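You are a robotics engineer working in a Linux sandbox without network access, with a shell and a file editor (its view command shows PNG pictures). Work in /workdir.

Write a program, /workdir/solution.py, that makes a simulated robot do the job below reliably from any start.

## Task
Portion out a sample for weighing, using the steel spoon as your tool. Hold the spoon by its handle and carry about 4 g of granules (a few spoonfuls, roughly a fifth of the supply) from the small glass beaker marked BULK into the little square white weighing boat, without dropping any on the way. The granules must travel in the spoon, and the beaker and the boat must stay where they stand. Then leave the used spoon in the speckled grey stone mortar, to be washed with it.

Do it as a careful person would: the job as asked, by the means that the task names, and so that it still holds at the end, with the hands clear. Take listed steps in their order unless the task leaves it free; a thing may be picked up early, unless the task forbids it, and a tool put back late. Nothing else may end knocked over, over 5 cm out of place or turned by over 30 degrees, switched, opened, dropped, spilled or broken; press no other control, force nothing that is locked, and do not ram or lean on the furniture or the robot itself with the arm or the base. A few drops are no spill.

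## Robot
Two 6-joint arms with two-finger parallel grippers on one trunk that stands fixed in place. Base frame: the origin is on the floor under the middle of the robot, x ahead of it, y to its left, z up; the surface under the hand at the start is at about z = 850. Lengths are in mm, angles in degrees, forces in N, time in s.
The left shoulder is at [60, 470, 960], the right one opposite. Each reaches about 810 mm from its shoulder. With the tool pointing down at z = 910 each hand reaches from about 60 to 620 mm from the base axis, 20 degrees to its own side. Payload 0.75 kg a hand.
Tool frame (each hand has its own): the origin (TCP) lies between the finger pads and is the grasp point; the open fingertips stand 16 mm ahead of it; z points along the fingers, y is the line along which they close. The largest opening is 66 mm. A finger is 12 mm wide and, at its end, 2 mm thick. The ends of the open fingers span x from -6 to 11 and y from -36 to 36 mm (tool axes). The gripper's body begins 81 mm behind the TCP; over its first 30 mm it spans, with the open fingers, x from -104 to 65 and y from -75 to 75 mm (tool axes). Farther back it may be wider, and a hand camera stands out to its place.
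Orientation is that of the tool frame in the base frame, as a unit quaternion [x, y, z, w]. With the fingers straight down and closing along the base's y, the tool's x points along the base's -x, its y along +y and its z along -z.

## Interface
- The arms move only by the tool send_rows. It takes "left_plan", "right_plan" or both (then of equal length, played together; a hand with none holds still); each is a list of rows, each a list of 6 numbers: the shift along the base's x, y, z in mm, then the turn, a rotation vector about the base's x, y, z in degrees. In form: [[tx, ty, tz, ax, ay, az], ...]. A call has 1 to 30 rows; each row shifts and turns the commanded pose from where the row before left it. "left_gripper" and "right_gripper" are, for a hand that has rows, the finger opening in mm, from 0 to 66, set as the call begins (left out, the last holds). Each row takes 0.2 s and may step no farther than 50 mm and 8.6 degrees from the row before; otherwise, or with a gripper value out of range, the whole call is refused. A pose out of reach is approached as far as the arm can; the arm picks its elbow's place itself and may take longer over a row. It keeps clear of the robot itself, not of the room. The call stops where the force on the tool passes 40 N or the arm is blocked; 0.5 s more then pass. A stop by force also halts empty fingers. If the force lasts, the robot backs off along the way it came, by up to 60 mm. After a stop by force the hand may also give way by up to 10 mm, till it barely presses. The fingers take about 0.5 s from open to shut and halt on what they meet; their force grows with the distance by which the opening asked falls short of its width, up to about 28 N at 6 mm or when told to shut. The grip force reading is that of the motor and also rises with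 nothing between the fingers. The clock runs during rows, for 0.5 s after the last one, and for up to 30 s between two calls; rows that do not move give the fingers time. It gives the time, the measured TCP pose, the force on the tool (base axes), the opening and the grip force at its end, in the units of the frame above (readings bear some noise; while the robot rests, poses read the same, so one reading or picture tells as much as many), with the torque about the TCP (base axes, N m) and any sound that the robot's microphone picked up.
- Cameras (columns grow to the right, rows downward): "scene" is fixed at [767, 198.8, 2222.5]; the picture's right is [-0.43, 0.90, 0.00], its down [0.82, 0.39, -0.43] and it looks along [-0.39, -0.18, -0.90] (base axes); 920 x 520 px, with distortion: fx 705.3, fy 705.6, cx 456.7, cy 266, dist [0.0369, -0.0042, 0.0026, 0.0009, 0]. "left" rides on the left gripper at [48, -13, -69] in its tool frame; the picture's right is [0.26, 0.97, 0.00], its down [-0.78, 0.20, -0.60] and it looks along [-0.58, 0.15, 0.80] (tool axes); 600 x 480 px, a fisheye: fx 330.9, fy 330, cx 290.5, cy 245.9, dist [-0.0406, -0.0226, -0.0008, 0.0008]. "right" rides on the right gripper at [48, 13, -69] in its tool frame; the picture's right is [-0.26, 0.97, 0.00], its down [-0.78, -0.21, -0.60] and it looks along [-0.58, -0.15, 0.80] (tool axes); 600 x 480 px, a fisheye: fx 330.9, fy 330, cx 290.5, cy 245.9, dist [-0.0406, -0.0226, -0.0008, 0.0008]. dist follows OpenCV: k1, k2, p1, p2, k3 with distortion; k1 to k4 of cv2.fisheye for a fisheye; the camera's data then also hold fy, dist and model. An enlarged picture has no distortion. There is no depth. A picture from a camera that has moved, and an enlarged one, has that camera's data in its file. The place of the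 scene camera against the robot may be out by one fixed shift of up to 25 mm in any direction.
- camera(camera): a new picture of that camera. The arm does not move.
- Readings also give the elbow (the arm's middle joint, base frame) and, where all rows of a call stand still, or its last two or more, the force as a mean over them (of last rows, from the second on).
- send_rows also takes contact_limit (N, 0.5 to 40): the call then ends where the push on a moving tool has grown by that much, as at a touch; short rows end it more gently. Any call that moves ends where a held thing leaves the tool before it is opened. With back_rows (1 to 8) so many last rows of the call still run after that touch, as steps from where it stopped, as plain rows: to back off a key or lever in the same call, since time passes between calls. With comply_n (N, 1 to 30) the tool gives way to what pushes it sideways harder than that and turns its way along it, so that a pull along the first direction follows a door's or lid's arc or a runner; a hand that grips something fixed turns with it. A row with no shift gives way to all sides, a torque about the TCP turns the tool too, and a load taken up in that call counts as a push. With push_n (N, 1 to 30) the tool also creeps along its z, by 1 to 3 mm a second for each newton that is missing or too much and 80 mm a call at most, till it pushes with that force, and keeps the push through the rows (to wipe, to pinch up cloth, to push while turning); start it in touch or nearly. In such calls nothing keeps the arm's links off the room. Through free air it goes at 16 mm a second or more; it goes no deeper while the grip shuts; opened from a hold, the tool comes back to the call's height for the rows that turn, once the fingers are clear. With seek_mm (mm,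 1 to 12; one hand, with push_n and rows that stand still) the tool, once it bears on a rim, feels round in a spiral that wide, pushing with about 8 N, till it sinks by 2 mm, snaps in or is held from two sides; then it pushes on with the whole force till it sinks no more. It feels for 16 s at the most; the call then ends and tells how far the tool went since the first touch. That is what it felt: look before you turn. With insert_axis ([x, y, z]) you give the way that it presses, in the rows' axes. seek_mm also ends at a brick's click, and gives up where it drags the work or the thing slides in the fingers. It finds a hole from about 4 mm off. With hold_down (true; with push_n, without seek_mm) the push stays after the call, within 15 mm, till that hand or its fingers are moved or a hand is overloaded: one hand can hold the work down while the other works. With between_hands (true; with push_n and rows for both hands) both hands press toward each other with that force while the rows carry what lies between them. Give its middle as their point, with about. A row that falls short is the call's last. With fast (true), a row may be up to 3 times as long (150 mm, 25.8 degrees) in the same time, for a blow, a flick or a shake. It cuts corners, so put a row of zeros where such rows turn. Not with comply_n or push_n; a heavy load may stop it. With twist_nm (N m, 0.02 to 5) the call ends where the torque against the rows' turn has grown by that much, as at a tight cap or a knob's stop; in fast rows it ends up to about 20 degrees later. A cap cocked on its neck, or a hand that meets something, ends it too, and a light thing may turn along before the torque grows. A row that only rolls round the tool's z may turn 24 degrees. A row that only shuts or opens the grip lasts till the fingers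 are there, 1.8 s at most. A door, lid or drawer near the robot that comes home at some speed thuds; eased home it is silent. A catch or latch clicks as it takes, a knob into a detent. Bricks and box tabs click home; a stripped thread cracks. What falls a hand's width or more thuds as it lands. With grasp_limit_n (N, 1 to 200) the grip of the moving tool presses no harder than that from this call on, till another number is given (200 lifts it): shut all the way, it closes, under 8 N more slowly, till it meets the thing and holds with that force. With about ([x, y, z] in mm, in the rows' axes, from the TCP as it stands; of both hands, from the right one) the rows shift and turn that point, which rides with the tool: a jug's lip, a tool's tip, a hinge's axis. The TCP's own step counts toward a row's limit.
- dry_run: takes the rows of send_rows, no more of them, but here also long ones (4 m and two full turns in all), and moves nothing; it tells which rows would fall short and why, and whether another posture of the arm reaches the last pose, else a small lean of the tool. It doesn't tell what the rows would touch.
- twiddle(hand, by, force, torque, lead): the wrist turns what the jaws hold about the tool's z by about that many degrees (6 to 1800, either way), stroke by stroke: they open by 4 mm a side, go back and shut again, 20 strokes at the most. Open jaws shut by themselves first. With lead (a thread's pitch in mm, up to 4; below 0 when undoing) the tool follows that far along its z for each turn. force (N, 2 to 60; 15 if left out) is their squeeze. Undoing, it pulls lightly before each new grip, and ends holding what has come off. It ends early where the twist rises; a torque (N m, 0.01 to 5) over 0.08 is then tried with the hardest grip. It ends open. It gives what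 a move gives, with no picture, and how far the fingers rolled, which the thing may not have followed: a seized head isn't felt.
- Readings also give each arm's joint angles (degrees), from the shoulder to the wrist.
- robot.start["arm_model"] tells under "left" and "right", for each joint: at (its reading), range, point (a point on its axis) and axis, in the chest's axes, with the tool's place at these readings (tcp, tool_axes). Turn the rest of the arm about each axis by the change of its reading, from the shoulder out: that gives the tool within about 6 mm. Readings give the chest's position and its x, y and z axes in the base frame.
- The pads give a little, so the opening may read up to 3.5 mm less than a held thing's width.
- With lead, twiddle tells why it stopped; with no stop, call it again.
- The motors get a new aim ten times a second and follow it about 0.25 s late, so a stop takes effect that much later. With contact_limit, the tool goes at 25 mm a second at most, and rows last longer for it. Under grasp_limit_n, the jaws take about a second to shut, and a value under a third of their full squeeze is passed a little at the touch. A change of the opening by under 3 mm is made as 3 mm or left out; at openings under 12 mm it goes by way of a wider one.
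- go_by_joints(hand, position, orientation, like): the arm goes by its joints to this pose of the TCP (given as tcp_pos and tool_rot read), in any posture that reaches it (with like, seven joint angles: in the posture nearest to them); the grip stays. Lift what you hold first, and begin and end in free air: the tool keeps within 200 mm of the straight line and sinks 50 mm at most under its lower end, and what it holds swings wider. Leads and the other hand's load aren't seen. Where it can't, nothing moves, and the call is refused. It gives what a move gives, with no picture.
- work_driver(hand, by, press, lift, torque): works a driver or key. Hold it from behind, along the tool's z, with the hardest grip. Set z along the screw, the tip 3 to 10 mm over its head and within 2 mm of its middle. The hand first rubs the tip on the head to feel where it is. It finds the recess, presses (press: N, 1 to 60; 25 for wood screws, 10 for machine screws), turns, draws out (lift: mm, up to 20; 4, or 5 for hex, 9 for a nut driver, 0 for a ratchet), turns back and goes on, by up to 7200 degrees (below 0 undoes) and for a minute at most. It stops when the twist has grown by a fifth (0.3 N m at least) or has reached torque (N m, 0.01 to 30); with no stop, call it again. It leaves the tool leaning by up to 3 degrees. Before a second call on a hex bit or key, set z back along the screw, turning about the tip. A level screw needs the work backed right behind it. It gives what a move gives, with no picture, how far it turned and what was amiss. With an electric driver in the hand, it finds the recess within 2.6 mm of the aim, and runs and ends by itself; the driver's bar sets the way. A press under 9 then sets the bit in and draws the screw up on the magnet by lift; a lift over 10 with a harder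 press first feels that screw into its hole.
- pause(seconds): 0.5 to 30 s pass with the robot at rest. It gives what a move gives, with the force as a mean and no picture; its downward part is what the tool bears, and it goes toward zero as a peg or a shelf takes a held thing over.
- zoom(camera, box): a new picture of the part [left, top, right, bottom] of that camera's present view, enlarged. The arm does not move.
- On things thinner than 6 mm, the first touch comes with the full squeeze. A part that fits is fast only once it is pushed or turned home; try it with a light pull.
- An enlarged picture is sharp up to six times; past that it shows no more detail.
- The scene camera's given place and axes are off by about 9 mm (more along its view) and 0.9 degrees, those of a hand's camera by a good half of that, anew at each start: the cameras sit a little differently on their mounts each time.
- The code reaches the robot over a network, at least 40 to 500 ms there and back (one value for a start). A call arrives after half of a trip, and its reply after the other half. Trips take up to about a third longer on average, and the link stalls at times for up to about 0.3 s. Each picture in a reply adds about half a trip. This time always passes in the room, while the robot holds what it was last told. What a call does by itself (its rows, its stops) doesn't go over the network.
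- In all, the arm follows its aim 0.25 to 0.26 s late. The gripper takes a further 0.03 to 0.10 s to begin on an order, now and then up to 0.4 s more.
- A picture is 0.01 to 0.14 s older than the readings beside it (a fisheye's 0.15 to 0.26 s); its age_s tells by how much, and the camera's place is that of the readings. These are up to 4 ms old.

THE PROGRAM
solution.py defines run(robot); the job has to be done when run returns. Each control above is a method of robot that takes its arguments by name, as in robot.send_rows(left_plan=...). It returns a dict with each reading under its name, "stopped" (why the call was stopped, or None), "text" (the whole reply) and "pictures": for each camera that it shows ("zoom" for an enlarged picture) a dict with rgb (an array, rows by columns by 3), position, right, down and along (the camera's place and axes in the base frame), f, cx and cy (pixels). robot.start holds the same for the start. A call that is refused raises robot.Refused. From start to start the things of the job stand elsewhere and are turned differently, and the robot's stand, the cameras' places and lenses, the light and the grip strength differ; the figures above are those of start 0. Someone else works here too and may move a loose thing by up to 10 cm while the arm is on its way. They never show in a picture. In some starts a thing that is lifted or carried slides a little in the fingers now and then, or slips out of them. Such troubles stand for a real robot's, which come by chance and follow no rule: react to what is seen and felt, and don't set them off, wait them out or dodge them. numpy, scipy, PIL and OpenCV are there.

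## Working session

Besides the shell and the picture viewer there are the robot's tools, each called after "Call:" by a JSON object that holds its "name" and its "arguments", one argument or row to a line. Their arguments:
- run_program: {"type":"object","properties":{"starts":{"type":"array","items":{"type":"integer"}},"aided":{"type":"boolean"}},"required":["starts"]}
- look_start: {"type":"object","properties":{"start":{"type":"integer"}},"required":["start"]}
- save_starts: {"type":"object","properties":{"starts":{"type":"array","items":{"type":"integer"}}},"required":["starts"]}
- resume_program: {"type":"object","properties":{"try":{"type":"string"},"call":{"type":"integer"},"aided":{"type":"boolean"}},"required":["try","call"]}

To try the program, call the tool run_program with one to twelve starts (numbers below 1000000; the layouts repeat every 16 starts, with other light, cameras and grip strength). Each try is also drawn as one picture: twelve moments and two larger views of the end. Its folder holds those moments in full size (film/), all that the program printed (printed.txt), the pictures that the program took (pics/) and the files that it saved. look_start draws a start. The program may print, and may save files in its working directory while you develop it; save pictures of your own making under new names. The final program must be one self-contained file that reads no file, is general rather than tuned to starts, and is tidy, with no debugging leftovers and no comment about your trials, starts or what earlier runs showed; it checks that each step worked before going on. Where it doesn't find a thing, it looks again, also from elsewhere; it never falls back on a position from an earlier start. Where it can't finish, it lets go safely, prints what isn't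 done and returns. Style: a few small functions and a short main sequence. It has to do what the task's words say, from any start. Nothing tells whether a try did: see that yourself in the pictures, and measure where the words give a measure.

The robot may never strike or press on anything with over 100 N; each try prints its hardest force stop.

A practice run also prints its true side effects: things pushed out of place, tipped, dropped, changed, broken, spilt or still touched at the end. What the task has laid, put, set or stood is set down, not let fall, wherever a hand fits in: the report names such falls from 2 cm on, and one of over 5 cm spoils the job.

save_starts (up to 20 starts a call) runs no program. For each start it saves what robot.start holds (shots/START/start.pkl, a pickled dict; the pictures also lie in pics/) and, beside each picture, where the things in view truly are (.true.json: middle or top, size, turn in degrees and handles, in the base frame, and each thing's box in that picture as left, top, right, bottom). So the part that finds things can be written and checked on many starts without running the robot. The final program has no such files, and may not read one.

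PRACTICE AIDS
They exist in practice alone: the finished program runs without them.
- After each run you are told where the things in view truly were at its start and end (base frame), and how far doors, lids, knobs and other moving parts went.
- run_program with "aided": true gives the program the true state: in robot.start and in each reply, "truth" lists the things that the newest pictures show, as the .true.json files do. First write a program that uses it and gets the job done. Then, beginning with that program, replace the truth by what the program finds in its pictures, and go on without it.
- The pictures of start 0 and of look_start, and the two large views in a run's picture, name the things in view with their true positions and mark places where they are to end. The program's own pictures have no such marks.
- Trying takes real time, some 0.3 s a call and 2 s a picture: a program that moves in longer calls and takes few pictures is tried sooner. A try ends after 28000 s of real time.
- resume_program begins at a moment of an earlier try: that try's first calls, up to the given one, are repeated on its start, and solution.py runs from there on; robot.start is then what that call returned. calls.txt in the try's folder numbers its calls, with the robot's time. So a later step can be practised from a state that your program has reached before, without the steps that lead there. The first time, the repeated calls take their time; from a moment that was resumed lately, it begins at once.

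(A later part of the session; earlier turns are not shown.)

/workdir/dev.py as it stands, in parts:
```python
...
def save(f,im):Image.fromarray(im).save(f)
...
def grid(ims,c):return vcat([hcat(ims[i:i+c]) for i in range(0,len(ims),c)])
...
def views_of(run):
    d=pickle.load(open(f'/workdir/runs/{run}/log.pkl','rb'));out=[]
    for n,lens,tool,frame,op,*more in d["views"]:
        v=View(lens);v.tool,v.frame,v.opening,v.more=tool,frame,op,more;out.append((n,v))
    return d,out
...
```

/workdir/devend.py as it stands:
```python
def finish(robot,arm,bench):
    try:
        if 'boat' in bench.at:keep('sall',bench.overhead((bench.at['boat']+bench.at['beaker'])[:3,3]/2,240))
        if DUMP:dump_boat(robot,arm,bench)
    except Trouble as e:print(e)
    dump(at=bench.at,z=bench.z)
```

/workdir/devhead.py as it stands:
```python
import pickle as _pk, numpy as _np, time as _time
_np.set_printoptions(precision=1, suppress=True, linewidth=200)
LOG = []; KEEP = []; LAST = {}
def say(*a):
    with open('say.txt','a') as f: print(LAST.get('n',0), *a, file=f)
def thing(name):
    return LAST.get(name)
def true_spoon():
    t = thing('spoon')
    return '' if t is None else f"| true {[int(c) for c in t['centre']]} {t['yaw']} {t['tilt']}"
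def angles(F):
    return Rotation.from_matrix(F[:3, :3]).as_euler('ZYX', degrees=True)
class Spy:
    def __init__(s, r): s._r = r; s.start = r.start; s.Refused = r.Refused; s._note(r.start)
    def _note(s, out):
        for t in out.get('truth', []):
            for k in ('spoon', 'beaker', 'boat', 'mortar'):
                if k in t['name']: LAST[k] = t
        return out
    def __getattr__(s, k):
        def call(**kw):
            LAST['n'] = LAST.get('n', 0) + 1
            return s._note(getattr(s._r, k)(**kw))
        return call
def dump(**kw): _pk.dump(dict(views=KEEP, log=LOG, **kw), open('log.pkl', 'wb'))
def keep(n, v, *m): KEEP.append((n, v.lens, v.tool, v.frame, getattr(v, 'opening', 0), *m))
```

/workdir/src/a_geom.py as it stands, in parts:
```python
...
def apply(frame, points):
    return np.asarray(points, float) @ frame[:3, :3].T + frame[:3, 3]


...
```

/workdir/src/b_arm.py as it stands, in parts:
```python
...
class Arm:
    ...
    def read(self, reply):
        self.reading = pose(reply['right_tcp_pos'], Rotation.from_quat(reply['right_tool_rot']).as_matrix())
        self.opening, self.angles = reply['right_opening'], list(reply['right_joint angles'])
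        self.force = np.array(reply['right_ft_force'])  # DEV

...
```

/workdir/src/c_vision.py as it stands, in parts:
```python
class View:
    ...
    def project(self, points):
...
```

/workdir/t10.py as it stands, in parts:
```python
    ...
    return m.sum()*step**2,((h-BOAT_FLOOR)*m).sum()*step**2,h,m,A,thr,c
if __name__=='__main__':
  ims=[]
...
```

View /workdir/v/a.png

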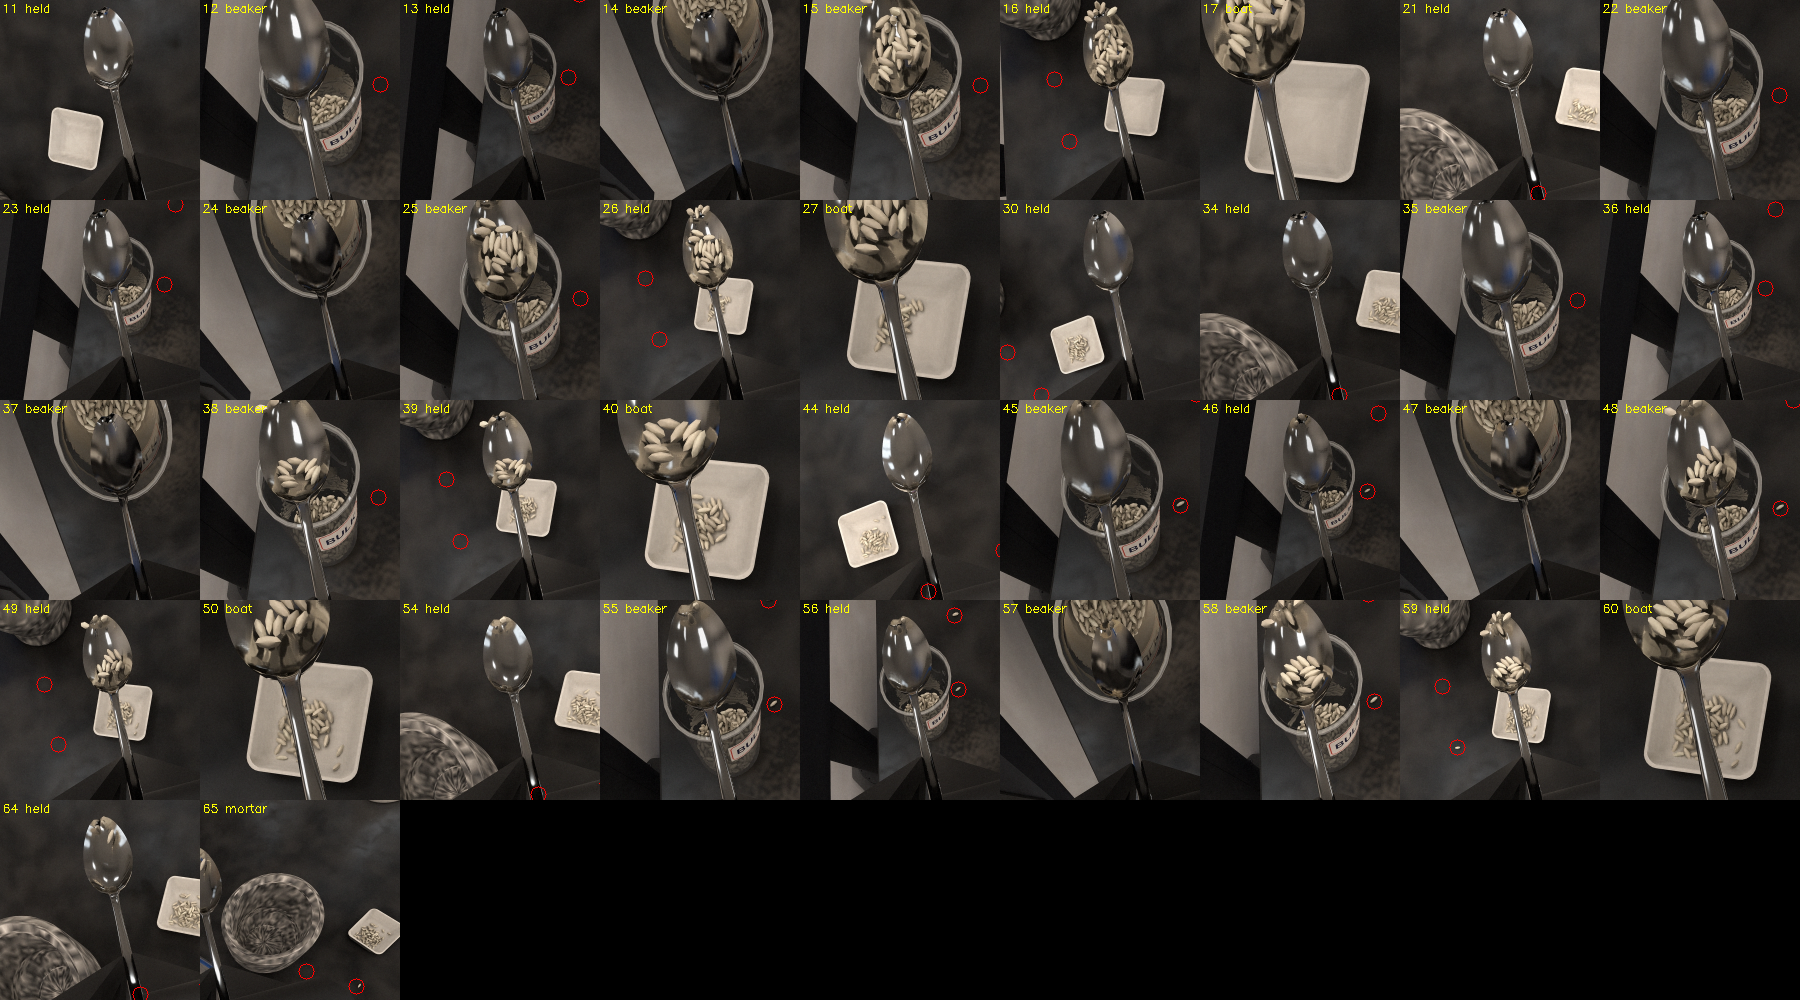

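```bash
cd /workdir && cat > t.py <<'E'
exec(open('dev.py').read())
d,V=views_of('030_start111')
ims=[]
for i in (16,26,39,44,49,54,59,64):
    n,v=V[i];S=v.more[0];c=v.project(apply(S,[-16,0,0])).astype(int)
    im=cv2.resize(np.pad(v.rgb,((120,120),(120,120),(0,0)))[c[1]+120-110:c[1]+120+130,c[0]+120-110:c[0]+120+110],None,fx=2,fy=2,interpolation=cv2.INTER_CUBIC)
    cv2.putText(im,f'{i} {n}',(2,12),0,.5,(255,255,0));ims.append(im)
save('v/a.png',grid(ims,4))
E
python t.py
```

```text
(no output)
```

View /workdir/v/a.png

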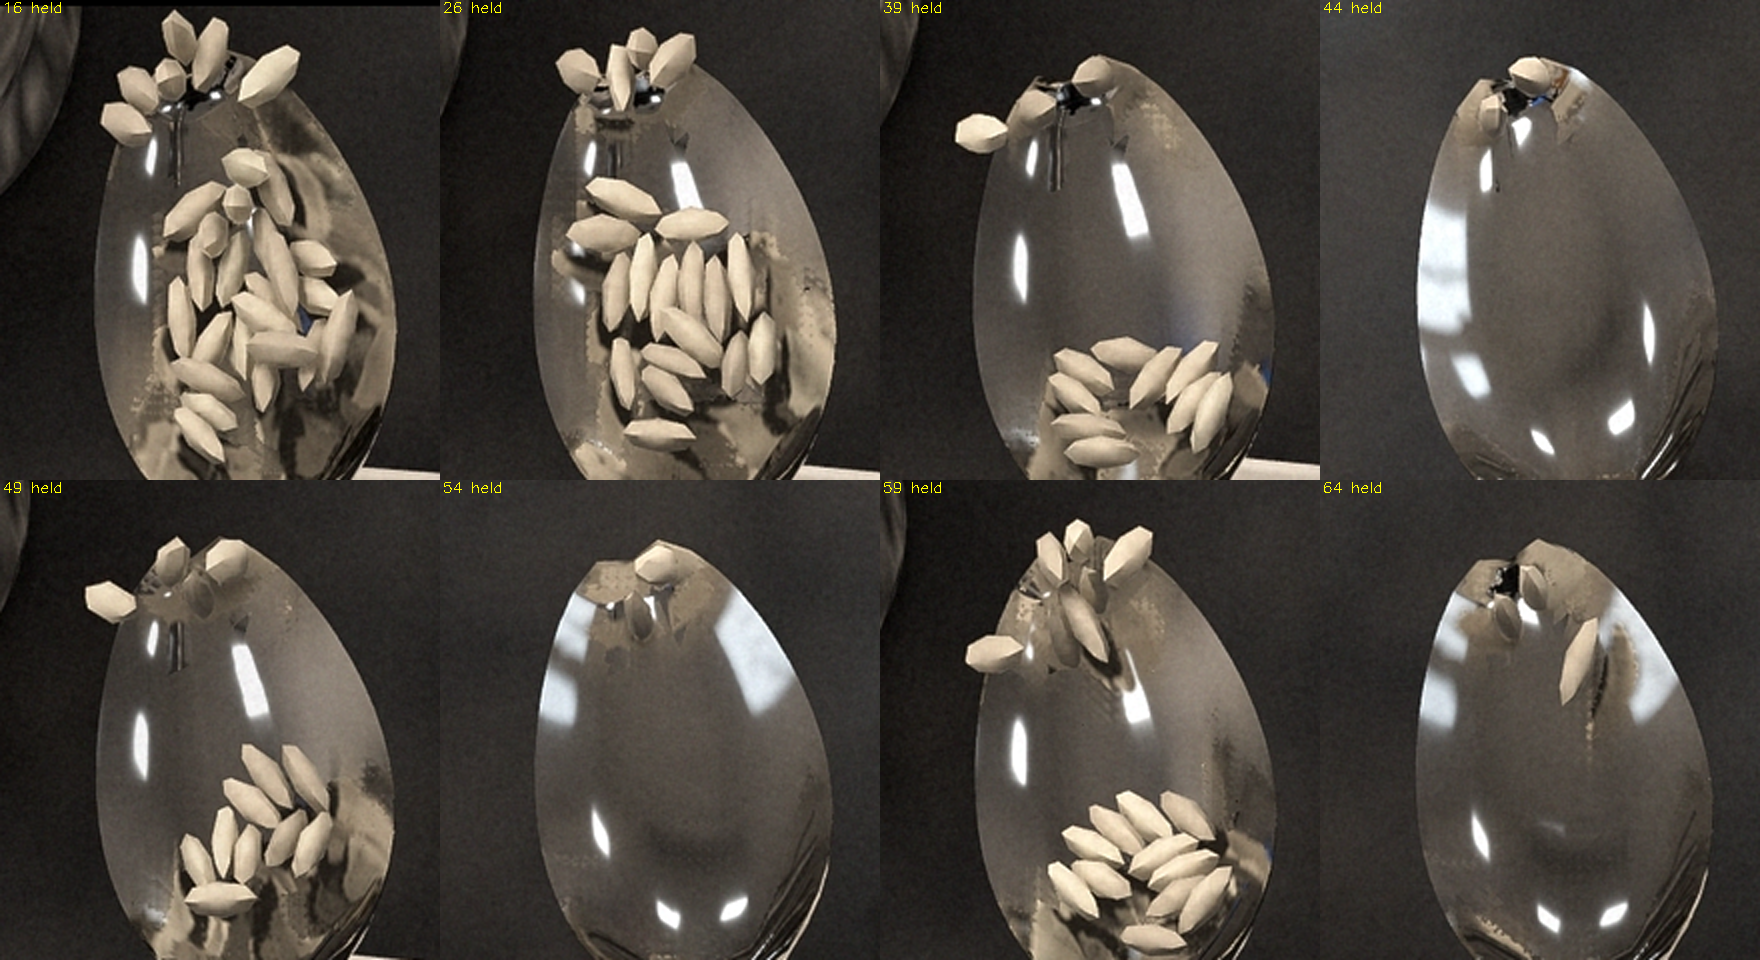

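```bash
cd /workdir && cat > tips.py <<'E'
exec(open('dev.py').read())
def tips(runs,loaded,w=96):
    ims=[]
    for r in runs:
        d,V=views_of(r[5:]);poured=False
        for i,(n,v) in enumerate(V):
            if n=='boat':poured=True
            if n!='held':continue
            isload=i+1<len(V) and V[i+1][0]=='boat'
            isafter=poured and V[i-1][0]=='count'
            if (isload if loaded else isafter):
                S=v.more[0];c=v.project(apply(S,[-12,0,0])).astype(int)
                im=cv2.resize(np.pad(v.rgb,((120,120),(120,120),(0,0)))[c[1]+120-90:c[1]+120+110,c[0]+120-100:c[0]+120+100],(w,w),interpolation=cv2.INTER_AREA)
                cv2.putText(im,r.split('start')[1],(1,w-3),0,.35,(255,255,0));ims.append(im)
    return ims
if __name__=='__main__':
    runs=[r for p in sys.argv[2:] for r in sorted(glob.glob(f'runs/{p}*'))]
    ims=tips(runs,sys.argv[1]=='1',110);print(len(ims));save('v/a.png',grid(ims,16))
E
python tips.py 0 027 028 029 031; cp v/a.png v/b.png; python tips.py 1 027 028 029 031
```

```text
122
121
```

View /workdir/v/b.png

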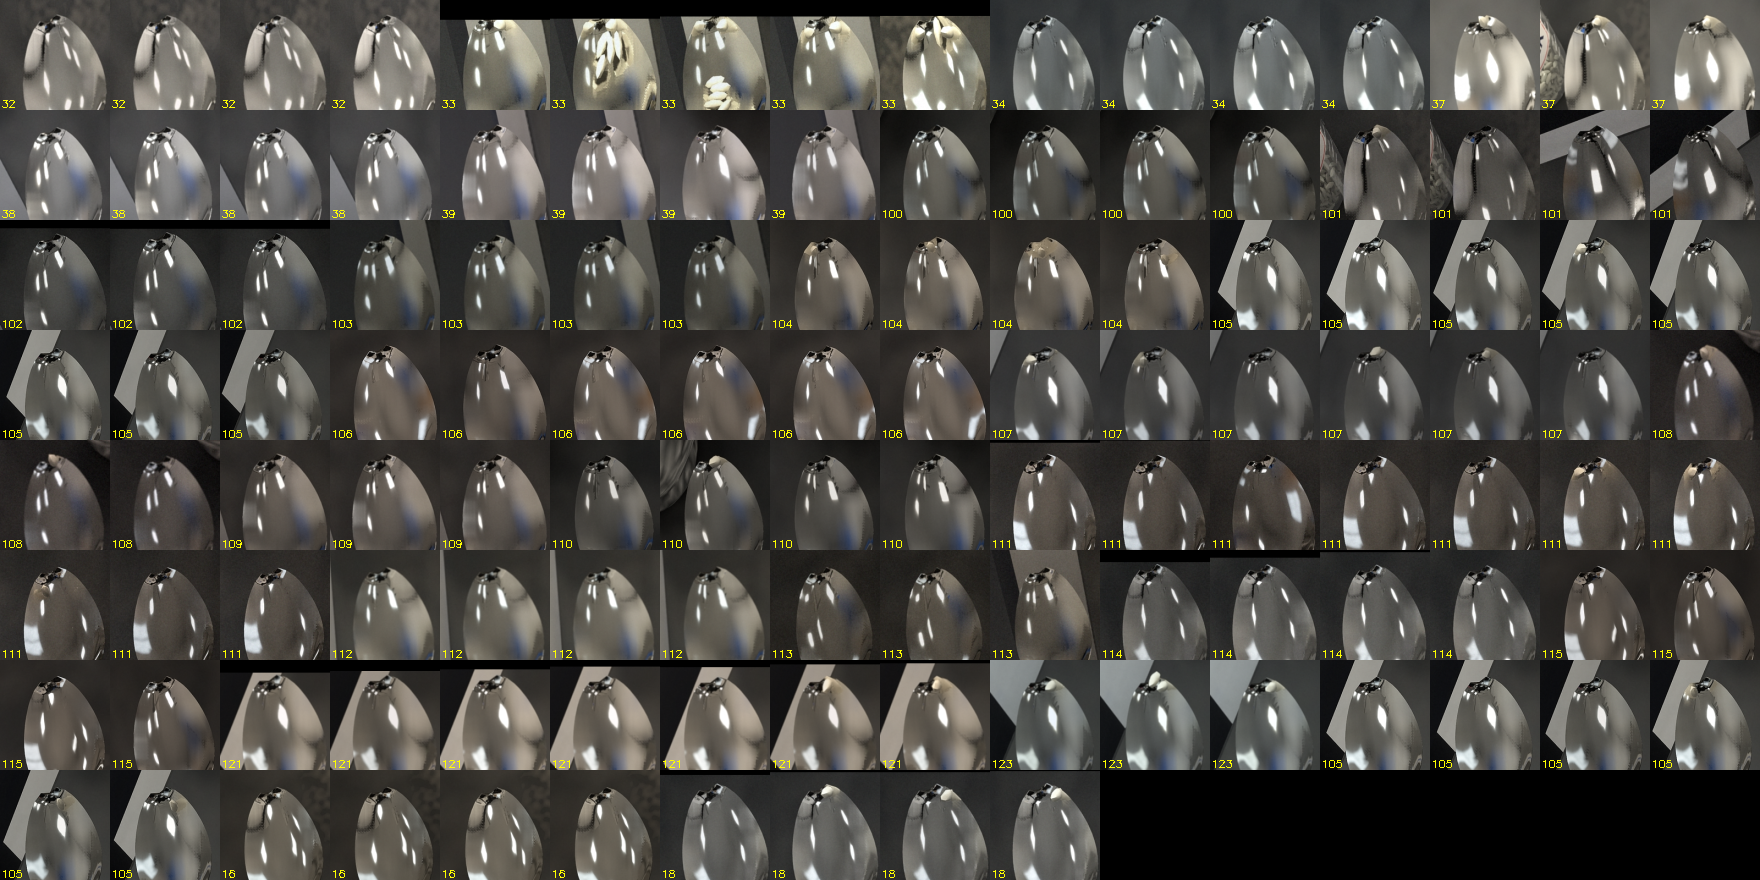

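View /workdir/v/a.png

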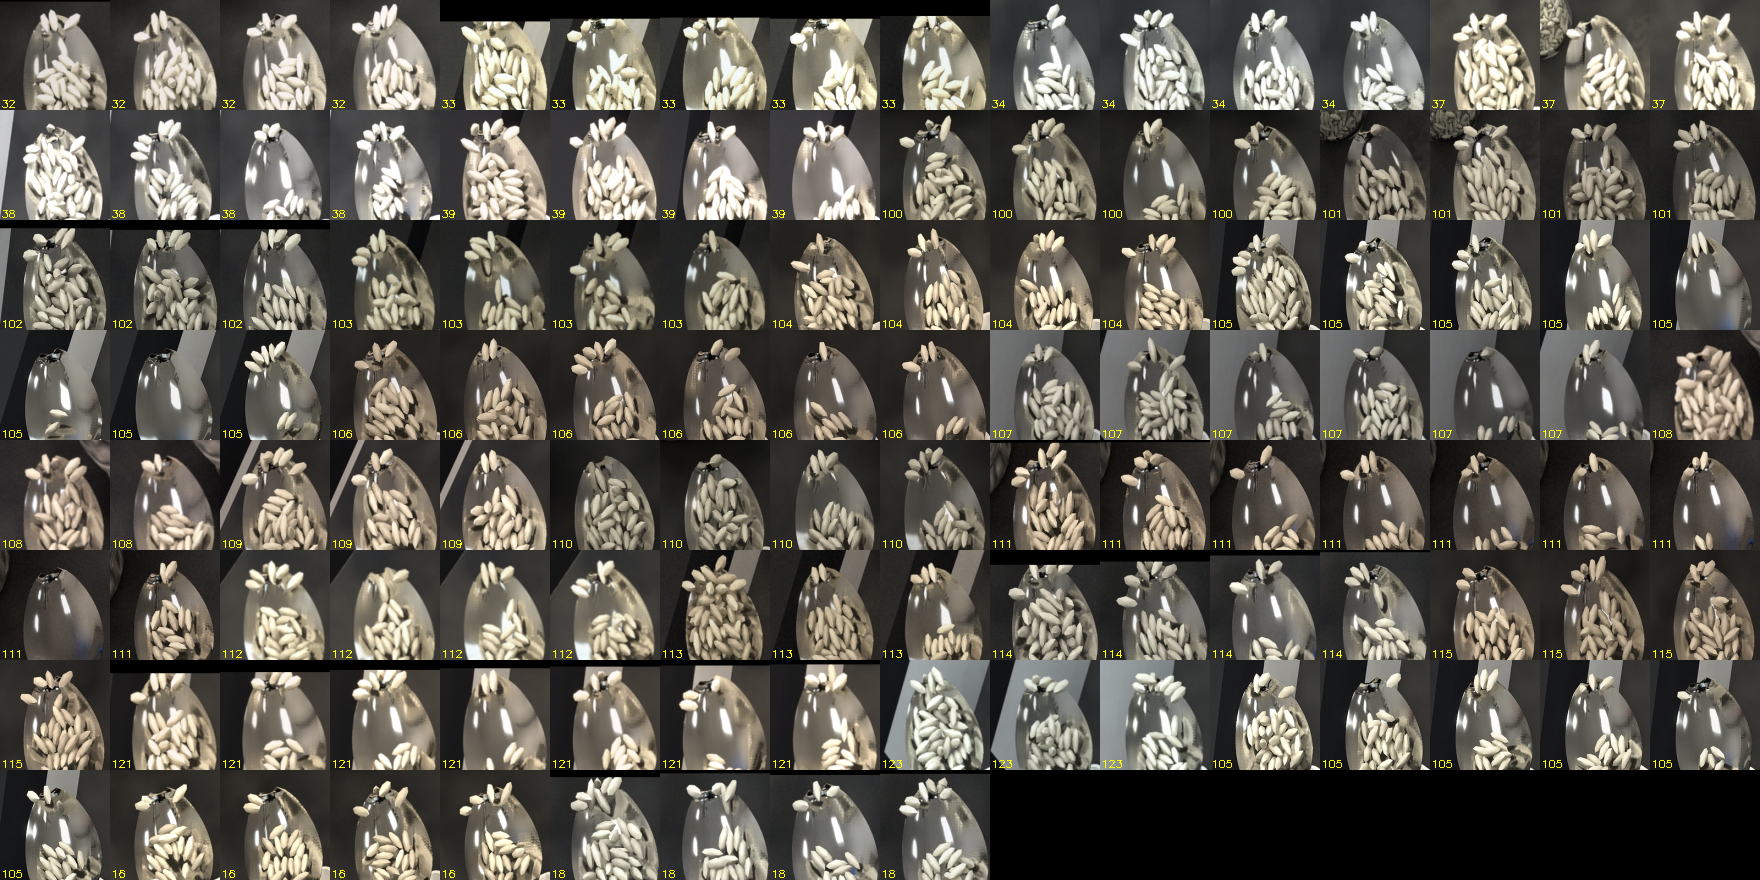

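```bash
cd /workdir && ls && wc -l src/* && cat build.py && cat src/a_geom.py src/b_arm.py
```

```text
build.py
cal.pkl
cal2.pkl
dev.py
devdump.py
devend.py
devhead.py
devscoop.py
ed.py
exp1.py
exp10.py
exp11.py
exp12.py
exp13.py
exp14.py
exp2.py
exp3.py
exp4.py
exp5.py
exp6.py
exp7.py
exp8.py
exp9.py
inj1.py
inj2.py
lib0.py
lib1.py
mont.py
pics
rep.py
runs
shots
show.py
show2.py
solution.py
src
start0
t.py
t10.py
t11.py
t2.py
t3.py
t4.py
t5.py
t6.py
t7.py
t8.py
t9.py
tips.py
tools.py
v
vis0.py
   71 src/a_geom.py
  173 src/b_arm.py
  137 src/c_vision.py
  120 src/d_fit.py
  206 src/e_bench.py
  141 src/f_spoon.py
  132 src/g_portion.py
   55 src/h_heap.py
   68 src/i_mortar.py
   76 src/j_main.py
 1179 total
import glob,sys
src=''.join(open(f).read() for f in sorted(glob.glob('/workdir/src/*.py')))
mode=sys.argv[1]
if mode=='final':
    src=''.join(l for l in src.splitlines(True) if not l.rstrip().endswith('# DEV'))
else:
    src=open('/workdir/devhead.py').read()+src+open('/workdir/devdump.py').read()+open('/workdir/devend.py').read()+f'DUMP={mode=="dump"}\n'
    if len(sys.argv)>2:src+=open(sys.argv[2]).read()
open('/workdir/solution.py','w').write(src)
compile(src,'solution.py','exec')
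from itertools import product

import cv2
import numpy as np
from scipy.ndimage import gaussian_filter, gaussian_filter1d
from scipy.optimize import least_squares
from scipy.spatial import cKDTree
from scipy.spatial.transform import Rotation

TABLE = 850.0
UP = np.array([0.0, 0.0, 1.0])
BEAKER_HEIGHT, BEAKER_RIM = 72.5, 26.9
BOAT_HEIGHT, BOAT_HALF = 16.0, 30.4
MORTAR_HEIGHT, MORTAR_RADIUS = 90.0, 64.7

# The spoon in its own frame: origin at the tip, x from the handle to the tip, z up when it lies flat.
SPOON_X = np.array([-140, -138.7, -136.8, -133.8, -126, -116, -106, -96, -87, -77, -67, -57, -50, -47, -44.3,
                    -40.3, -35.4, -30.5, -24.6, -17.7, -12.8, -7.9, -3.9, -1, 0])
SPOON_HALF = np.array([0, 2.7, 4.1, 4.7, 4.6, 4.2, 3.8, 3.3, 2.9, 2.4, 2.1, 2.1, 2.5, 3.7, 7.2,
                       10.5, 12.8, 14, 14.4, 13.7, 12.3, 9.8, 6.9, 3, 0])
SPOON_EDGE = np.array([-7.1, -7.2, -7.3, -7.5, -8, -7.4, -5.5, -3.7, -2.1, -0.3, 1.5, 3, 2.9, 2.2, 1.3,
                       0.5, 0, 0, 0, 0, 0, 0, 0, 0, 0])
SPOON_DEPTH = 9.3


class Trouble(Exception):
    """A step did not work."""


def turn(vector):
    return Rotation.from_rotvec(vector, degrees=True).as_matrix()


def turn_of(matrix):
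    return Rotation.from_matrix(matrix).as_rotvec(degrees=True)


def rx(a):
    c, s = np.cos(np.radians(a)), np.sin(np.radians(a))
    return np.array([[1, 0, 0], [0, c, -s], [0, s, c]])


def ry(a):
    c, s = np.cos(np.radians(a)), np.sin(np.radians(a))
    return np.array([[c, 0, s], [0, 1, 0], [-s, 0, c]])


def rz(a):
    c, s = np.cos(np.radians(a)), np.sin(np.radians(a))
    return np.array([[c, -s, 0], [s, c, 0], [0, 0, 1]])


def pose(position, axes=np.eye(3)):
    matrix = np.eye(4)
    matrix[:3, :3], matrix[:3, 3] = axes, position
    return matrix


def apply(frame, points):
    return np.asarray(points, float) @ frame[:3, :3].T + frame[:3, 3]


def nudge(step):
    return pose(step[:3], turn(step[3:]))


def azimuth(vector):
    return np.degrees(np.arctan2(vector[1], vector[0]))


inv, norm = np.linalg.inv, np.linalg.norm


SHOULDER = np.array([60.0, -470.0, 960.0])
UPPER_ARM, FOREARM, HAND = np.array([59.55, 0, 300]), 300.0, 199.7
JOINT_LOW, JOINT_HIGH = np.array([-60, -60, 28, -165, 12, -168]), np.array([120, 66, 160, 165, 121, 168])
EASY_ELBOW = 42    # with the elbow straighter than this, the joints' friction may read as a force that stops the arm
SAG = np.array([0, 0.16, 0.12, 0.5, 0.3, 0])               # degrees a joint gives for each N m of gravity
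FRICTION = np.array([0.15, 0.5, 0.42, 0.2, 0.25, 0.15])    # degrees a joint trails its command
DRAG = np.array([0, 0.08, 0, 0, 0, 0])                     # and so many more for each N m


def forward(q):
    upper = rz(q[0]) @ ry(q[1])
    fore = upper @ ry(q[2])
    axes = fore @ rz(q[3]) @ ry(q[4]) @ rz(q[5])
    return pose(SHOULDER + upper @ UPPER_ARM + fore[:, 2] * FOREARM + axes[:, 2] * HAND, axes)


def inverse(tool, least_elbow=0):
    """The right arm's joint angles for a tool pose; stretched toward it where it is out of reach."""
    wrist = tool[:3, 3] - tool[:3, 2] * HAND - SHOULDER
    upper, crook = norm(UPPER_ARM), np.degrees(np.arctan2(UPPER_ARM[0], UPPER_ARM[2]))
    bend = np.arccos(np.clip((wrist @ wrist - upper**2 - FOREARM**2) / (2 * upper * FOREARM), -1, 1))
    bend = max(bend, np.radians(least_elbow - crook))
    lean = np.arctan2(norm(wrist[:2]), wrist[2]) - np.arctan2(FOREARM * np.sin(bend), upper + FOREARM * np.cos(bend))
    m = (rz(azimuth(wrist)) @ ry(np.degrees(lean + bend))).T @ tool[:3, :3]
    return np.array([azimuth(wrist), np.degrees(lean) - crook, np.degrees(bend) + crook, azimuth(m[:, 2]),
                     np.degrees(np.arccos(np.clip(m[2, 2], -1, 1))), azimuth([-m[2, 0], m[2, 1]])])


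def gravity_torque(q):
    upper = rz(q[0]) @ ry(q[1])
    fore = upper @ ry(q[2])
    roll = fore @ rz(q[3])
    hand = 72 * (roll @ ry(q[4]))[:, 2]
    lower = hand + 1.35 * FOREARM * fore[:, 2]
    levers = [hand, lower + 2.2 * upper @ UPPER_ARM, lower, hand, hand, hand]
    axes = [UP, upper[:, 1], upper[:, 1], fore[:, 2], roll[:, 1], UP]
    return 9.81e-3 * np.einsum('ij,ij->i', np.cross(UP, levers), axes)


def pointing(heading, pitch):
    """Tool axes with the fingers pitch degrees below level and the camera's side toward heading."""
    return rz(heading) @ ry(pitch + 90) @ rz(180)


def between(start, end, mm, degrees):
    """Even steps from one pose to another, the first left out."""
    shift, twist = end[:3, 3] - start[:3, 3], turn_of(end[:3, :3] @ start[:3, :3].T)
    count = int(max(norm(shift) / mm, norm(twist) / degrees)) + 1
    return [pose(start[:3, 3] + shift * k, turn(twist * k) @ start[:3, :3]) for k in np.arange(1, count + 1) / count]


def by_joints(start, end, degrees=5):
    return list(np.linspace(start, end, int(np.abs(end - start).max() / degrees) + 2)[1:])


class Arm:
    """The right arm, with its joints' zero errors, sag and friction made up for."""

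    def __init__(self, robot):
        self.robot, self.zero, self.heading = robot, np.zeros(6), np.zeros(6)
        self.trim, self.friction, self.hold, self.stopped = np.zeros(6), FRICTION.copy(), None, None
        self.read(robot.start)
        self.command, self.goal = self.reading, self.q
        self.camera = View(robot.start['pictures']['right'])
        self.given_mount = self.mount = inv(self.reading) @ self.camera.given

    def read(self, reply):
        self.reading = pose(reply['right_tcp_pos'], Rotation.from_quat(reply['right_tool_rot']).as_matrix())
        self.opening, self.angles = reply['right_opening'], list(reply['right_joint angles'])
        self.force = np.array(reply['right_ft_force'])  # DEV

    @property
    def q(self):
        return inverse(self.reading) + self.zero

    @property
    def tool(self):
        return forward(self.q)

    def reset(self, hand, tool, **posture):
        """Sends a hand to a known commanded pose."""
        quaternion = Rotation.from_matrix(tool[:3, :3]).as_quat().tolist()
        try:
            self.read(self.robot.go_by_joints(hand=hand, position=tool[:3, 3].tolist(), orientation=quaternion, **posture))
        except self.robot.Refused as refusal:
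            raise Trouble(str(refusal))
        if hand == 'right':
            self.command, self.goal = tool, self.q

    def stay(self):
        """Makes the present pose the goal, after a move that ended elsewhere."""
        self.heading = np.zeros(6)
        self.command, self.goal = self.aim_for(self.q), self.q
        self.reset('right', self.command, like=self.angles)

    def aim_for(self, q):
        load = gravity_torque(q)
        return forward(q - self.zero - SAG * load + self.trim + (self.friction + DRAG * np.abs(load)) * self.heading)

    def send(self, path, rest, grip):
        """Sends the rows for a list of joint angles, and notes why they were stopped if they were."""
        rows, here = [], self.q
        for q in path:
            moving = np.abs(q - here) > 0.06
            self.heading, here = np.where(moving, np.sign(q - here), self.heading), np.where(moving, q, here)
            for step in between(self.command, self.aim_for(q), 49, 8.5):
                rows.append([*(step - self.command)[:3, 3], *turn_of(step[:3, :3] @ self.command[:3, :3].T)])
                self.command = step
        rows = np.array(rows + [[0] * 6] * rest, float).tolist()
        fingers, self.goal = {} if grip is None else {'right_gripper': grip}, path[-1]
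        for first in range(0, len(rows), 30):
            reply = self.robot.send_rows(right_plan=rows[first:first + 30], **fingers)
            self.read(reply)
            self.stopped = reply['stopped']
            if self.stopped:
                say('STOP', self.q, self.stopped)  # DEV
                self.stay()
                say('stay', self.q)  # DEV
                return

    def play(self, path, rest=0, grip=None, touching=False):
        """Moves through a list of joint angles. Returns how far the tool rests from the last of them."""
        self.send(path, rest, grip)
        if self.stopped and not touching and self.q[2] < EASY_ELBOW:
            left = [self.q] + path[norm(np.array(path) - self.q, axis=1).argmin():]
            self.send([q for ends in zip(left, left[1:]) for q in by_joints(*ends, degrees=2)], rest, grip)
        if self.stopped and not touching:
            raise Trouble(self.stopped)
        miss = self.tool[:3, 3] - forward(path[-1])[:3, 3]
        if LOG is not None: LOG.append(dict(q=self.q, goal=self.goal, c=inverse(self.command) + self.zero, h=self.heading, touching=touching, miss=miss, f=self.force))  # DEV
        if norm(miss) > 20 and not self.stopped:
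            self.stay()
            raise Trouble('the arm fell short of its goal')
        if not touching:
            error = np.clip(self.q - self.goal, -1, 1)
            self.trim -= 0.3 * error
            self.friction = np.clip(self.friction - 0.2 * error * self.heading, 0, 2 * FRICTION)
        return miss

    def line(self, tools, mm=20, degrees=6, **options):
        """Moves the tool in straight lines through the poses."""
        steps = [forward(self.goal)]
        for tool in tools:
            steps += between(steps[-1], tool, mm, degrees)
        return self.play([inverse(step) for step in steps[1:]], **options)

    def settle(self, tool, within=1.0):
        """Moves straight to a pose and corrects till the tool rests there."""
        for _ in range(4):
            if norm(self.line([tool])) < within:
                break

    def grip(self, opening, rows=3):
        """Sets the fingers with the arm at rest and bearing on nothing."""
        for _ in range(3):
            self.heading = np.zeros(6)
            self.play([self.q], rest=rows, grip=opening, touching=True)
            if not self.stopped:
                break

    def look(self, at=None, half=None):
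        """A picture from the hand's camera: the whole of it, or enlarged on what lies within half of a point."""
        if at is None:
            view = View(self.robot.camera(camera='right')['pictures']['right'])
        else:
            self.camera.frame = self.tool @ self.mount
            view = enlarged(self.robot, 'right', self.camera, at, half)
        view.angles, view.opening = inverse(view.given @ inv(self.given_mount)), self.opening
        view.tool = forward(view.angles + self.zero)
        view.frame = view.tool @ self.mount
        return view
```

```bash
cd /workdir && cat src/f_spoon.py src/g_portion.py
```

```text
MIDDLE, PINCH = np.array([-70.0, 0, 0]), np.array([-92.0, 0, -3.3])
WORK_PITCH = 54
# Grasps by preference: the hand's pitch, its heading against the spoon's, and a shift along the handle.
GRASPS = [(pitch, heading, shift) for shift in (0, 16, -26)
          for pitch, heading in ((WORK_PITCH, 0), (70, 0), (90, 0), (90, 180), (70, 180), (54, 180))]


def grasp_of(spoon, pitch, heading=0, shift=0):
    """The tool pose that takes the lying spoon by the edges of its handle."""
    axes = pointing(heading, pitch)
    return spoon @ pose(PINCH + [shift, 0, 0] - 12 * axes[:, 2], axes)


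def can_grasp(bench, tool, spare=2):
    way = [raised(tool, by) for by in (0, 30, 60, 90)]
    return (slack(way) > spare - 2 and bench.room(way, HAND_POINTS, margin=6 + 2 * spare) > 3 + spare
            and bench.room(way, FINGER_POINTS * [1, 1.3, 1], margin=6 + 2 * spare) > -8 + spare)


def lying_spoon(arm, bench, near, half):
    """The pose of the spoon on the bench, as the hand's camera shows it; None where it isn't seen."""
    guess = spot_spoon(arm.look(), near, half)[1]
    guess[2, 3] = bench.z + SPOON_DEPTH
    view = arm.look(apply(guess, MIDDLE), 85)
    fits = [fit_outline([view], 'spoon', start, [6, 6, 0.15, 12, 0.1, 5], (8, 5, 3, 1.5), MIDDLE - UP * 9)
            for start in (guess, guess @ pose(2 * MIDDLE, rz(180)))]
    spoon, share = max(fits, key=lambda fit: fit[1])
    say('lying', apply(spoon, MIDDLE), angles(spoon), round(share, 2), true_spoon())  # DEV
    keep('lying', view, spoon)  # DEV
    return spoon if share > 0.52 else None


def find_spoon(arm, bench):
    for guess in spot_anywhere(arm, bench, 'spoon'):
        middle = apply(guess, MIDDLE)
        spoon = lying_spoon(arm, bench, middle, 50) if approach(arm, bench, middle, 210) else None
        if spoon is not None:
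            return spoon
    raise Trouble('the spoon was not found on the bench')


def measure_hold(arm):
    """Measures how the spoon sits in the fingers and tells whether that worked; arm.hold is None once it is gone."""
    view = arm.look(apply(arm.tool @ arm.hold, [-40, 0, 0]), 45)
    fits = []
    for slide, dip in ((0, 0), (-7, 0), (7, 0), (0, 7), (0, -7), (0, 16), (14, 0), (-14, 0)):
        guess = view.tool @ arm.hold @ pose(PINCH + [slide, 0, 0], ry(dip)) @ pose(-PINCH)
        fits.append(fit_outline([view], 'spoon', guess, [5, 1, 0.6, 10, 4, 2], pivot=PINCH))
        if fits[-1][1] > 0.75:
            break
    spoon, share = max(fits, key=lambda fit: fit[1])
    say('held', len(fits), round(share, 2), 'open', arm.opening, 'pinch', apply(inv(view.tool) @ spoon, PINCH), angles(pose([0, 0, 0], pointing(0, WORK_PITCH)) @ inv(view.tool) @ spoon), 'mid', apply(spoon, MIDDLE - 2.3 * UP), angles(spoon), true_spoon())  # DEV
    keep('held', view, spoon)  # DEV
    if share > 0.55:
        arm.hold = inv(view.tool) @ spoon
    elif arm.opening < 1:
        arm.hold = None
    return share > 0.55


def check_hold(arm):
    measure_hold(arm)
    if arm.hold is None:
        raise Trouble('the spoon has left the fingers')


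def lower(arm, tool):
    """Lowers the hand to a pose, and a little further, till it rests on the bench."""
    arm.settle(raised(tool, 8))
    for height in (3, 1, 0, -1, -2, -3, -4):
        if arm.line([raised(tool, height)], mm=3, touching=True)[2] > 1.1 and height < 1 or arm.stopped:
            break
    say('touch', height, (arm.tool - tool)[:3, 3], arm.stopped, arm.force)  # DEV


def take(arm, bench, spoon, grasp):
    """Takes the lying spoon and lifts it; arm.hold stays None where it doesn't come along."""
    travel(arm, bench, raised(grasp_of(spoon, *grasp), 60), rest=2, grip=66)
    spoon = lying_spoon(arm, bench, apply(spoon, MIDDLE), 12)
    if spoon is None or not can_grasp(bench, grasp_of(spoon, *grasp), spare=0):
        return
    tool = grasp_of(spoon, *grasp)
    arm.line([raised(tool, 25)], grip=24)
    lower(arm, tool)
    arm.grip(0, rows=4)
    say('shut', grasp, arm.opening, (arm.tool - tool)[:3, 3], true_spoon())  # DEV
    if arm.opening > 3:
        arm.hold = inv(arm.tool) @ spoon
    else:
        arm.grip(24)
    arm.line([raised(tool, 15)], mm=5, touching=True)
    arm.line([raised(tool, 60)], rest=2)


def lay_down(arm, bench):
    """Lays the spoon on a free part of the bench, so that the working grasp fits there."""
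    spoons = [pose([x, y, bench.z + SPOON_DEPTH], rz(yaw)) @ pose(-MIDDLE)
              for x in range(290, 480, 35) for y in range(-480, -140, 35) for yaw in range(0, 360, 20)]
    for tool in nearest(arm, [spoon @ inv(arm.hold) for spoon in spoons]):
        spoon = tool @ arm.hold
        working = grasp_of(spoon, WORK_PITCH)
        if (slack([working]) > 15 and slack([tool]) > 5 and can_grasp(bench, tool)
                and bench.room([spoon], SPOON_POINTS, margin=40) > -1
                and bench.room([working], HAND_POINTS, margin=30) > 5):
            travel(arm, bench, raised(tool, 30))
            lower(arm, tool)
            arm.grip(24)
            arm.hold = None
            arm.line([raised(tool, 15)], mm=5, touching=True)
            arm.line([raised(tool, 60)], rest=2, grip=66)
            return spoon
    raise Trouble('found no free place for the spoon')


def sits_well(arm):
    """Whether the spoon is held by its handle's edges, at about the working place and angle."""
    if arm.hold is None or not measure_hold(arm):
        return False
    off = inv(grasp_of(np.eye(4), WORK_PITCH) @ arm.hold)
    slide, twist = (apply(off, PINCH) - PINCH)[0], np.abs(turn_of(off[:3, :3]))
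    return arm.opening > 4.5 and -14 < slide < 5 and (twist < [8, 12, 6]).all()


def pick_up(arm, bench):
    """Ends with the spoon in the working grasp; moves it first where that grasp doesn't fit."""
    spoon = None
    for _ in range(10):
        if arm.hold is not None:
            spoon = lay_down(arm, bench)
        if spoon is None:
            spoon = find_spoon(arm, bench)
        grasp = next((grasp for grasp in GRASPS if can_grasp(bench, grasp_of(spoon, *grasp))), None)
        if grasp is None:
            raise Trouble('the spoon lies where the hand has no room')
        take(arm, bench, spoon, grasp)
        spoon = None
        if grasp == GRASPS[0] and sits_well(arm):
            return
    raise Trouble('the spoon could not be picked up')


BOWL, BOWL_HALF, CARRY = np.array([-22.0, 0, 0]), np.array([22, 14.4]), 104.0
# The tip's way through the beaker: ahead of its axis, above the bench, and the spoon's pitch.
ENTER = [(16, CARRY, 0), (14, 84, 14), (11, 68, 36), (6, 54, 56), (2, 42, 68)]
DIG = [(0, 22, 72), (0, 8, 72), (11, 8, 65), (17.5, 9, 60), (21, 12, 57), (23, 20, 51.5)]
LIFT = [(23, 28, 46), (23, 36, 39.5), (23, 44, 32.5), (23, 52, 25), (23, 60, 16.5), (22, 68, 9), (20, 78, 3)]
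SETTLE = [(17, 96, -8), (15, 114, -23), (16, CARRY, 0)]
# Pitches and rolls at which the bowl is empty.
TIPPED = list(product((60, 70, 80), (90, -90)))


def foot(bench, name):
    return pose(np.r_[bench.at[name][:2, 3], bench.z])


def scoop_way(bench, heading, drift, steps=ENTER + DIG + LIFT + SETTLE, reach=23):
    """The spoon's poses while scooping; its heading drifts with its pitch."""
    return [foot(bench, 'beaker') @ pose(UP * height, rz(heading + drift * (1 - pitch / 72)))
            @ pose([ahead * reach / 23, 0, 0], ry(pitch)) for ahead, height, pitch in steps]


def pour_way(bench, heading, drift, pitch, roll, aim=(0, 0, 0)):
    """The spoon's poses from level above the boat to tipped, with the bowl's low lip just over the boat's floor."""
    way = []
    for above, dip, part in ((CARRY - 29, 0, 0), (18, 4, 0), (0, 14, 0), (0, 14, 0.2), (0, 14, 0.4), (0, 14, 0.7), (0, 14, 1)):
        axes = rz(heading + drift * part) @ ry(dip + (pitch - dip) * part) @ rx(roll * part)
        down = -axes[2, :2] * BOWL_HALF
        lip = BOWL + [8, 0, 0] + np.r_[down * BOWL_HALF * (0.7, 1.3), 0] / np.hypot(norm(down), 6)
        spoon = pose(aim - axes @ lip, axes)
        points = apply(spoon, SPOON_POINTS)
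        floor = np.interp(norm(points[:, :2], axis=1), (14, 23), (12, 21))
        way.append(foot(bench, 'boat') @ raised(spoon, above + aim[2] + (floor - points[:, 2]).max()))
    return way


def carry_way(start, end):
    """Level poses of the spoon, with its bowl on a straight line."""
    return [step @ pose(-BOWL) for step in between(start @ pose(BOWL), end @ pose(BOWL), 20, 8)]


def tools_for(arm, spoons):
    grasp = inv(arm.hold)
    return [spoon @ grasp for spoon in spoons]


def merit(arm, bench, spoons):
    """Positive where the arm can take the spoon through these poses; the more room, the higher."""
    tools = tools_for(arm, spoons)
    joints = slack(tools)
    if joints < 0:
        return joints
    rooms = (bench.room(tools, HAND_POINTS) - 8, bench.room(tools, FINGER_POINTS, but=['beaker']),
             bench.room(spoons, SPOON_POINTS, margin=4, but=['beaker', 'boat']) * 4)
    return min(joints, 15, *rooms) + joints / 20


def plan_round(arm, bench):
    """The ways of scooping and of pouring that suit the arm best."""
    def usable(way_of, choices):
        ways = [(choice, way_of(bench, *choice)) for choice in choices]
        rated = [(merit(arm, bench, way), choice, way) for choice, way in ways]
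        return [(rating - abs(choice[1]) / 15, choice, way) for rating, choice, way in rated if rating > 0]

    scoops = usable(scoop_way, product(range(0, 360, 10), (0, -20, 20, -40, 40, -60, 60)))
    pours = usable(pour_way, [(*a, *b) for a, b in product(product(range(0, 360, 10), (0, -30, 30)), TIPPED)])
    pairs = [(min(a[0], b[0]) + (a[0] + b[0]) / 10 - 2 * norm(a[2][-1][:3, 0] - b[2][0][:3, 0]), a, b)
             for a, b in product(scoops, pours)]
    for _, scoop, pour in sorted(pairs, key=lambda pair: -pair[0]):
        if merit(arm, bench, carry_way(scoop[2][-1], pour[2][0])) > 3:
            say('plan', scoop[1], pour[1], np.array([scoop[0], pour[0], merit(arm, bench, carry_way(scoop[2][-1], pour[2][0]))]), len(scoops), len(pours))  # DEV
            return scoop[1], pour[1]
    say(len(scoops), len(pours))  # DEV
    raise Trouble('found no way from the beaker to the boat')


def scoop(arm, bench, plan, reach):
    """Takes a spoonful along the beaker's far wall and lets it settle. Returns how far that pushed the beaker."""
    def way(steps):
        return tools_for(arm, scoop_way(bench, *plan, steps, reach))

    locate(arm, bench, 'beaker', way(ENTER)[0])
    before = bench.at['beaker']
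    check_hold(arm)
    arm.line(way(ENTER), mm=8, degrees=5)
    arm.settle(way(ENTER)[-1])
    if measure_place(arm, bench, 'beaker') is None:
        arm.line(way(ENTER)[::-1], mm=8, degrees=5)
        raise Trouble('the spoon is not in the beaker')
    misses = []
    for steps in (DIG[:2], DIG[2:4], DIG[4:], LIFT[:3], LIFT[3:]):
        arm.line(way(steps), mm=4, degrees=3)
        misses.append(rz(-plan[0]) @ ((arm.tool - way(steps)[-1]) @ arm.hold)[:3, 3])  # DEV
    say('misses', *misses)  # DEV
    arm.line(way(SETTLE[:2]), mm=6, degrees=3, rest=3)
    arm.line(way(SETTLE[2:]), mm=6, degrees=3, rest=2)
    measure_place(arm, bench, 'beaker')
    return (rz(-plan[0]) @ (bench.at['beaker'] - before)[:3, 3])[0]


def overturned(arm, bench, spoon):
    """The tipped spoon turned about its tip so that the bowl faces down, as far as the arm allows."""
    twists = sorted(product(range(-16, 17, 8), repeat=3), key=norm)
    spoons = [pose(spoon[:3, 3], turn(twist) @ spoon[:3, :3]) for twist in twists]
    spoons.sort(key=lambda turned: max(turned[2, 2], -0.3))
    return next((turned for turned in spoons if merit(arm, bench, [spoon, turned]) > 3), spoon)


def deliver(arm, bench, plan, aim):
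    """Carries the spoonful level to the boat and tips it in; False where the boat isn't there."""
    def way():
        return pour_way(bench, *plan, aim)

    arm.line(tools_for(arm, carry_way(forward(arm.goal) @ arm.hold, way()[0])), mm=10, degrees=3, rest=2)
    check_hold(arm)
    if measure_place(arm, bench, 'boat') is None:
        return False
    tools = tools_for(arm, way())
    arm.line(tools[:2], mm=6, degrees=3)
    arm.line(tools[2:3], mm=4, degrees=3)
    arm.line(tools[3:], mm=3, degrees=4, rest=3)
    lifted = raised(way()[-1], 12)
    arm.line(tools_for(arm, [lifted, overturned(arm, bench, lifted)]), mm=5, degrees=5, rest=3)
    say('over', np.degrees(np.arccos((arm.tool @ arm.hold)[2, 2])).round())  # DEV
    arm.line([raised(tool, 25) for tool in tools[:1:-1]] + tools[:1], mm=12)
    return True


def put_back(arm, bench, plan):
    """Tips what the spoon holds back into the beaker."""
    way = scoop_way(bench, *plan, ENTER)
    arm.line(tools_for(arm, carry_way(forward(arm.goal) @ arm.hold, way[0]) + way + way[::-1]), mm=8, degrees=4)
```

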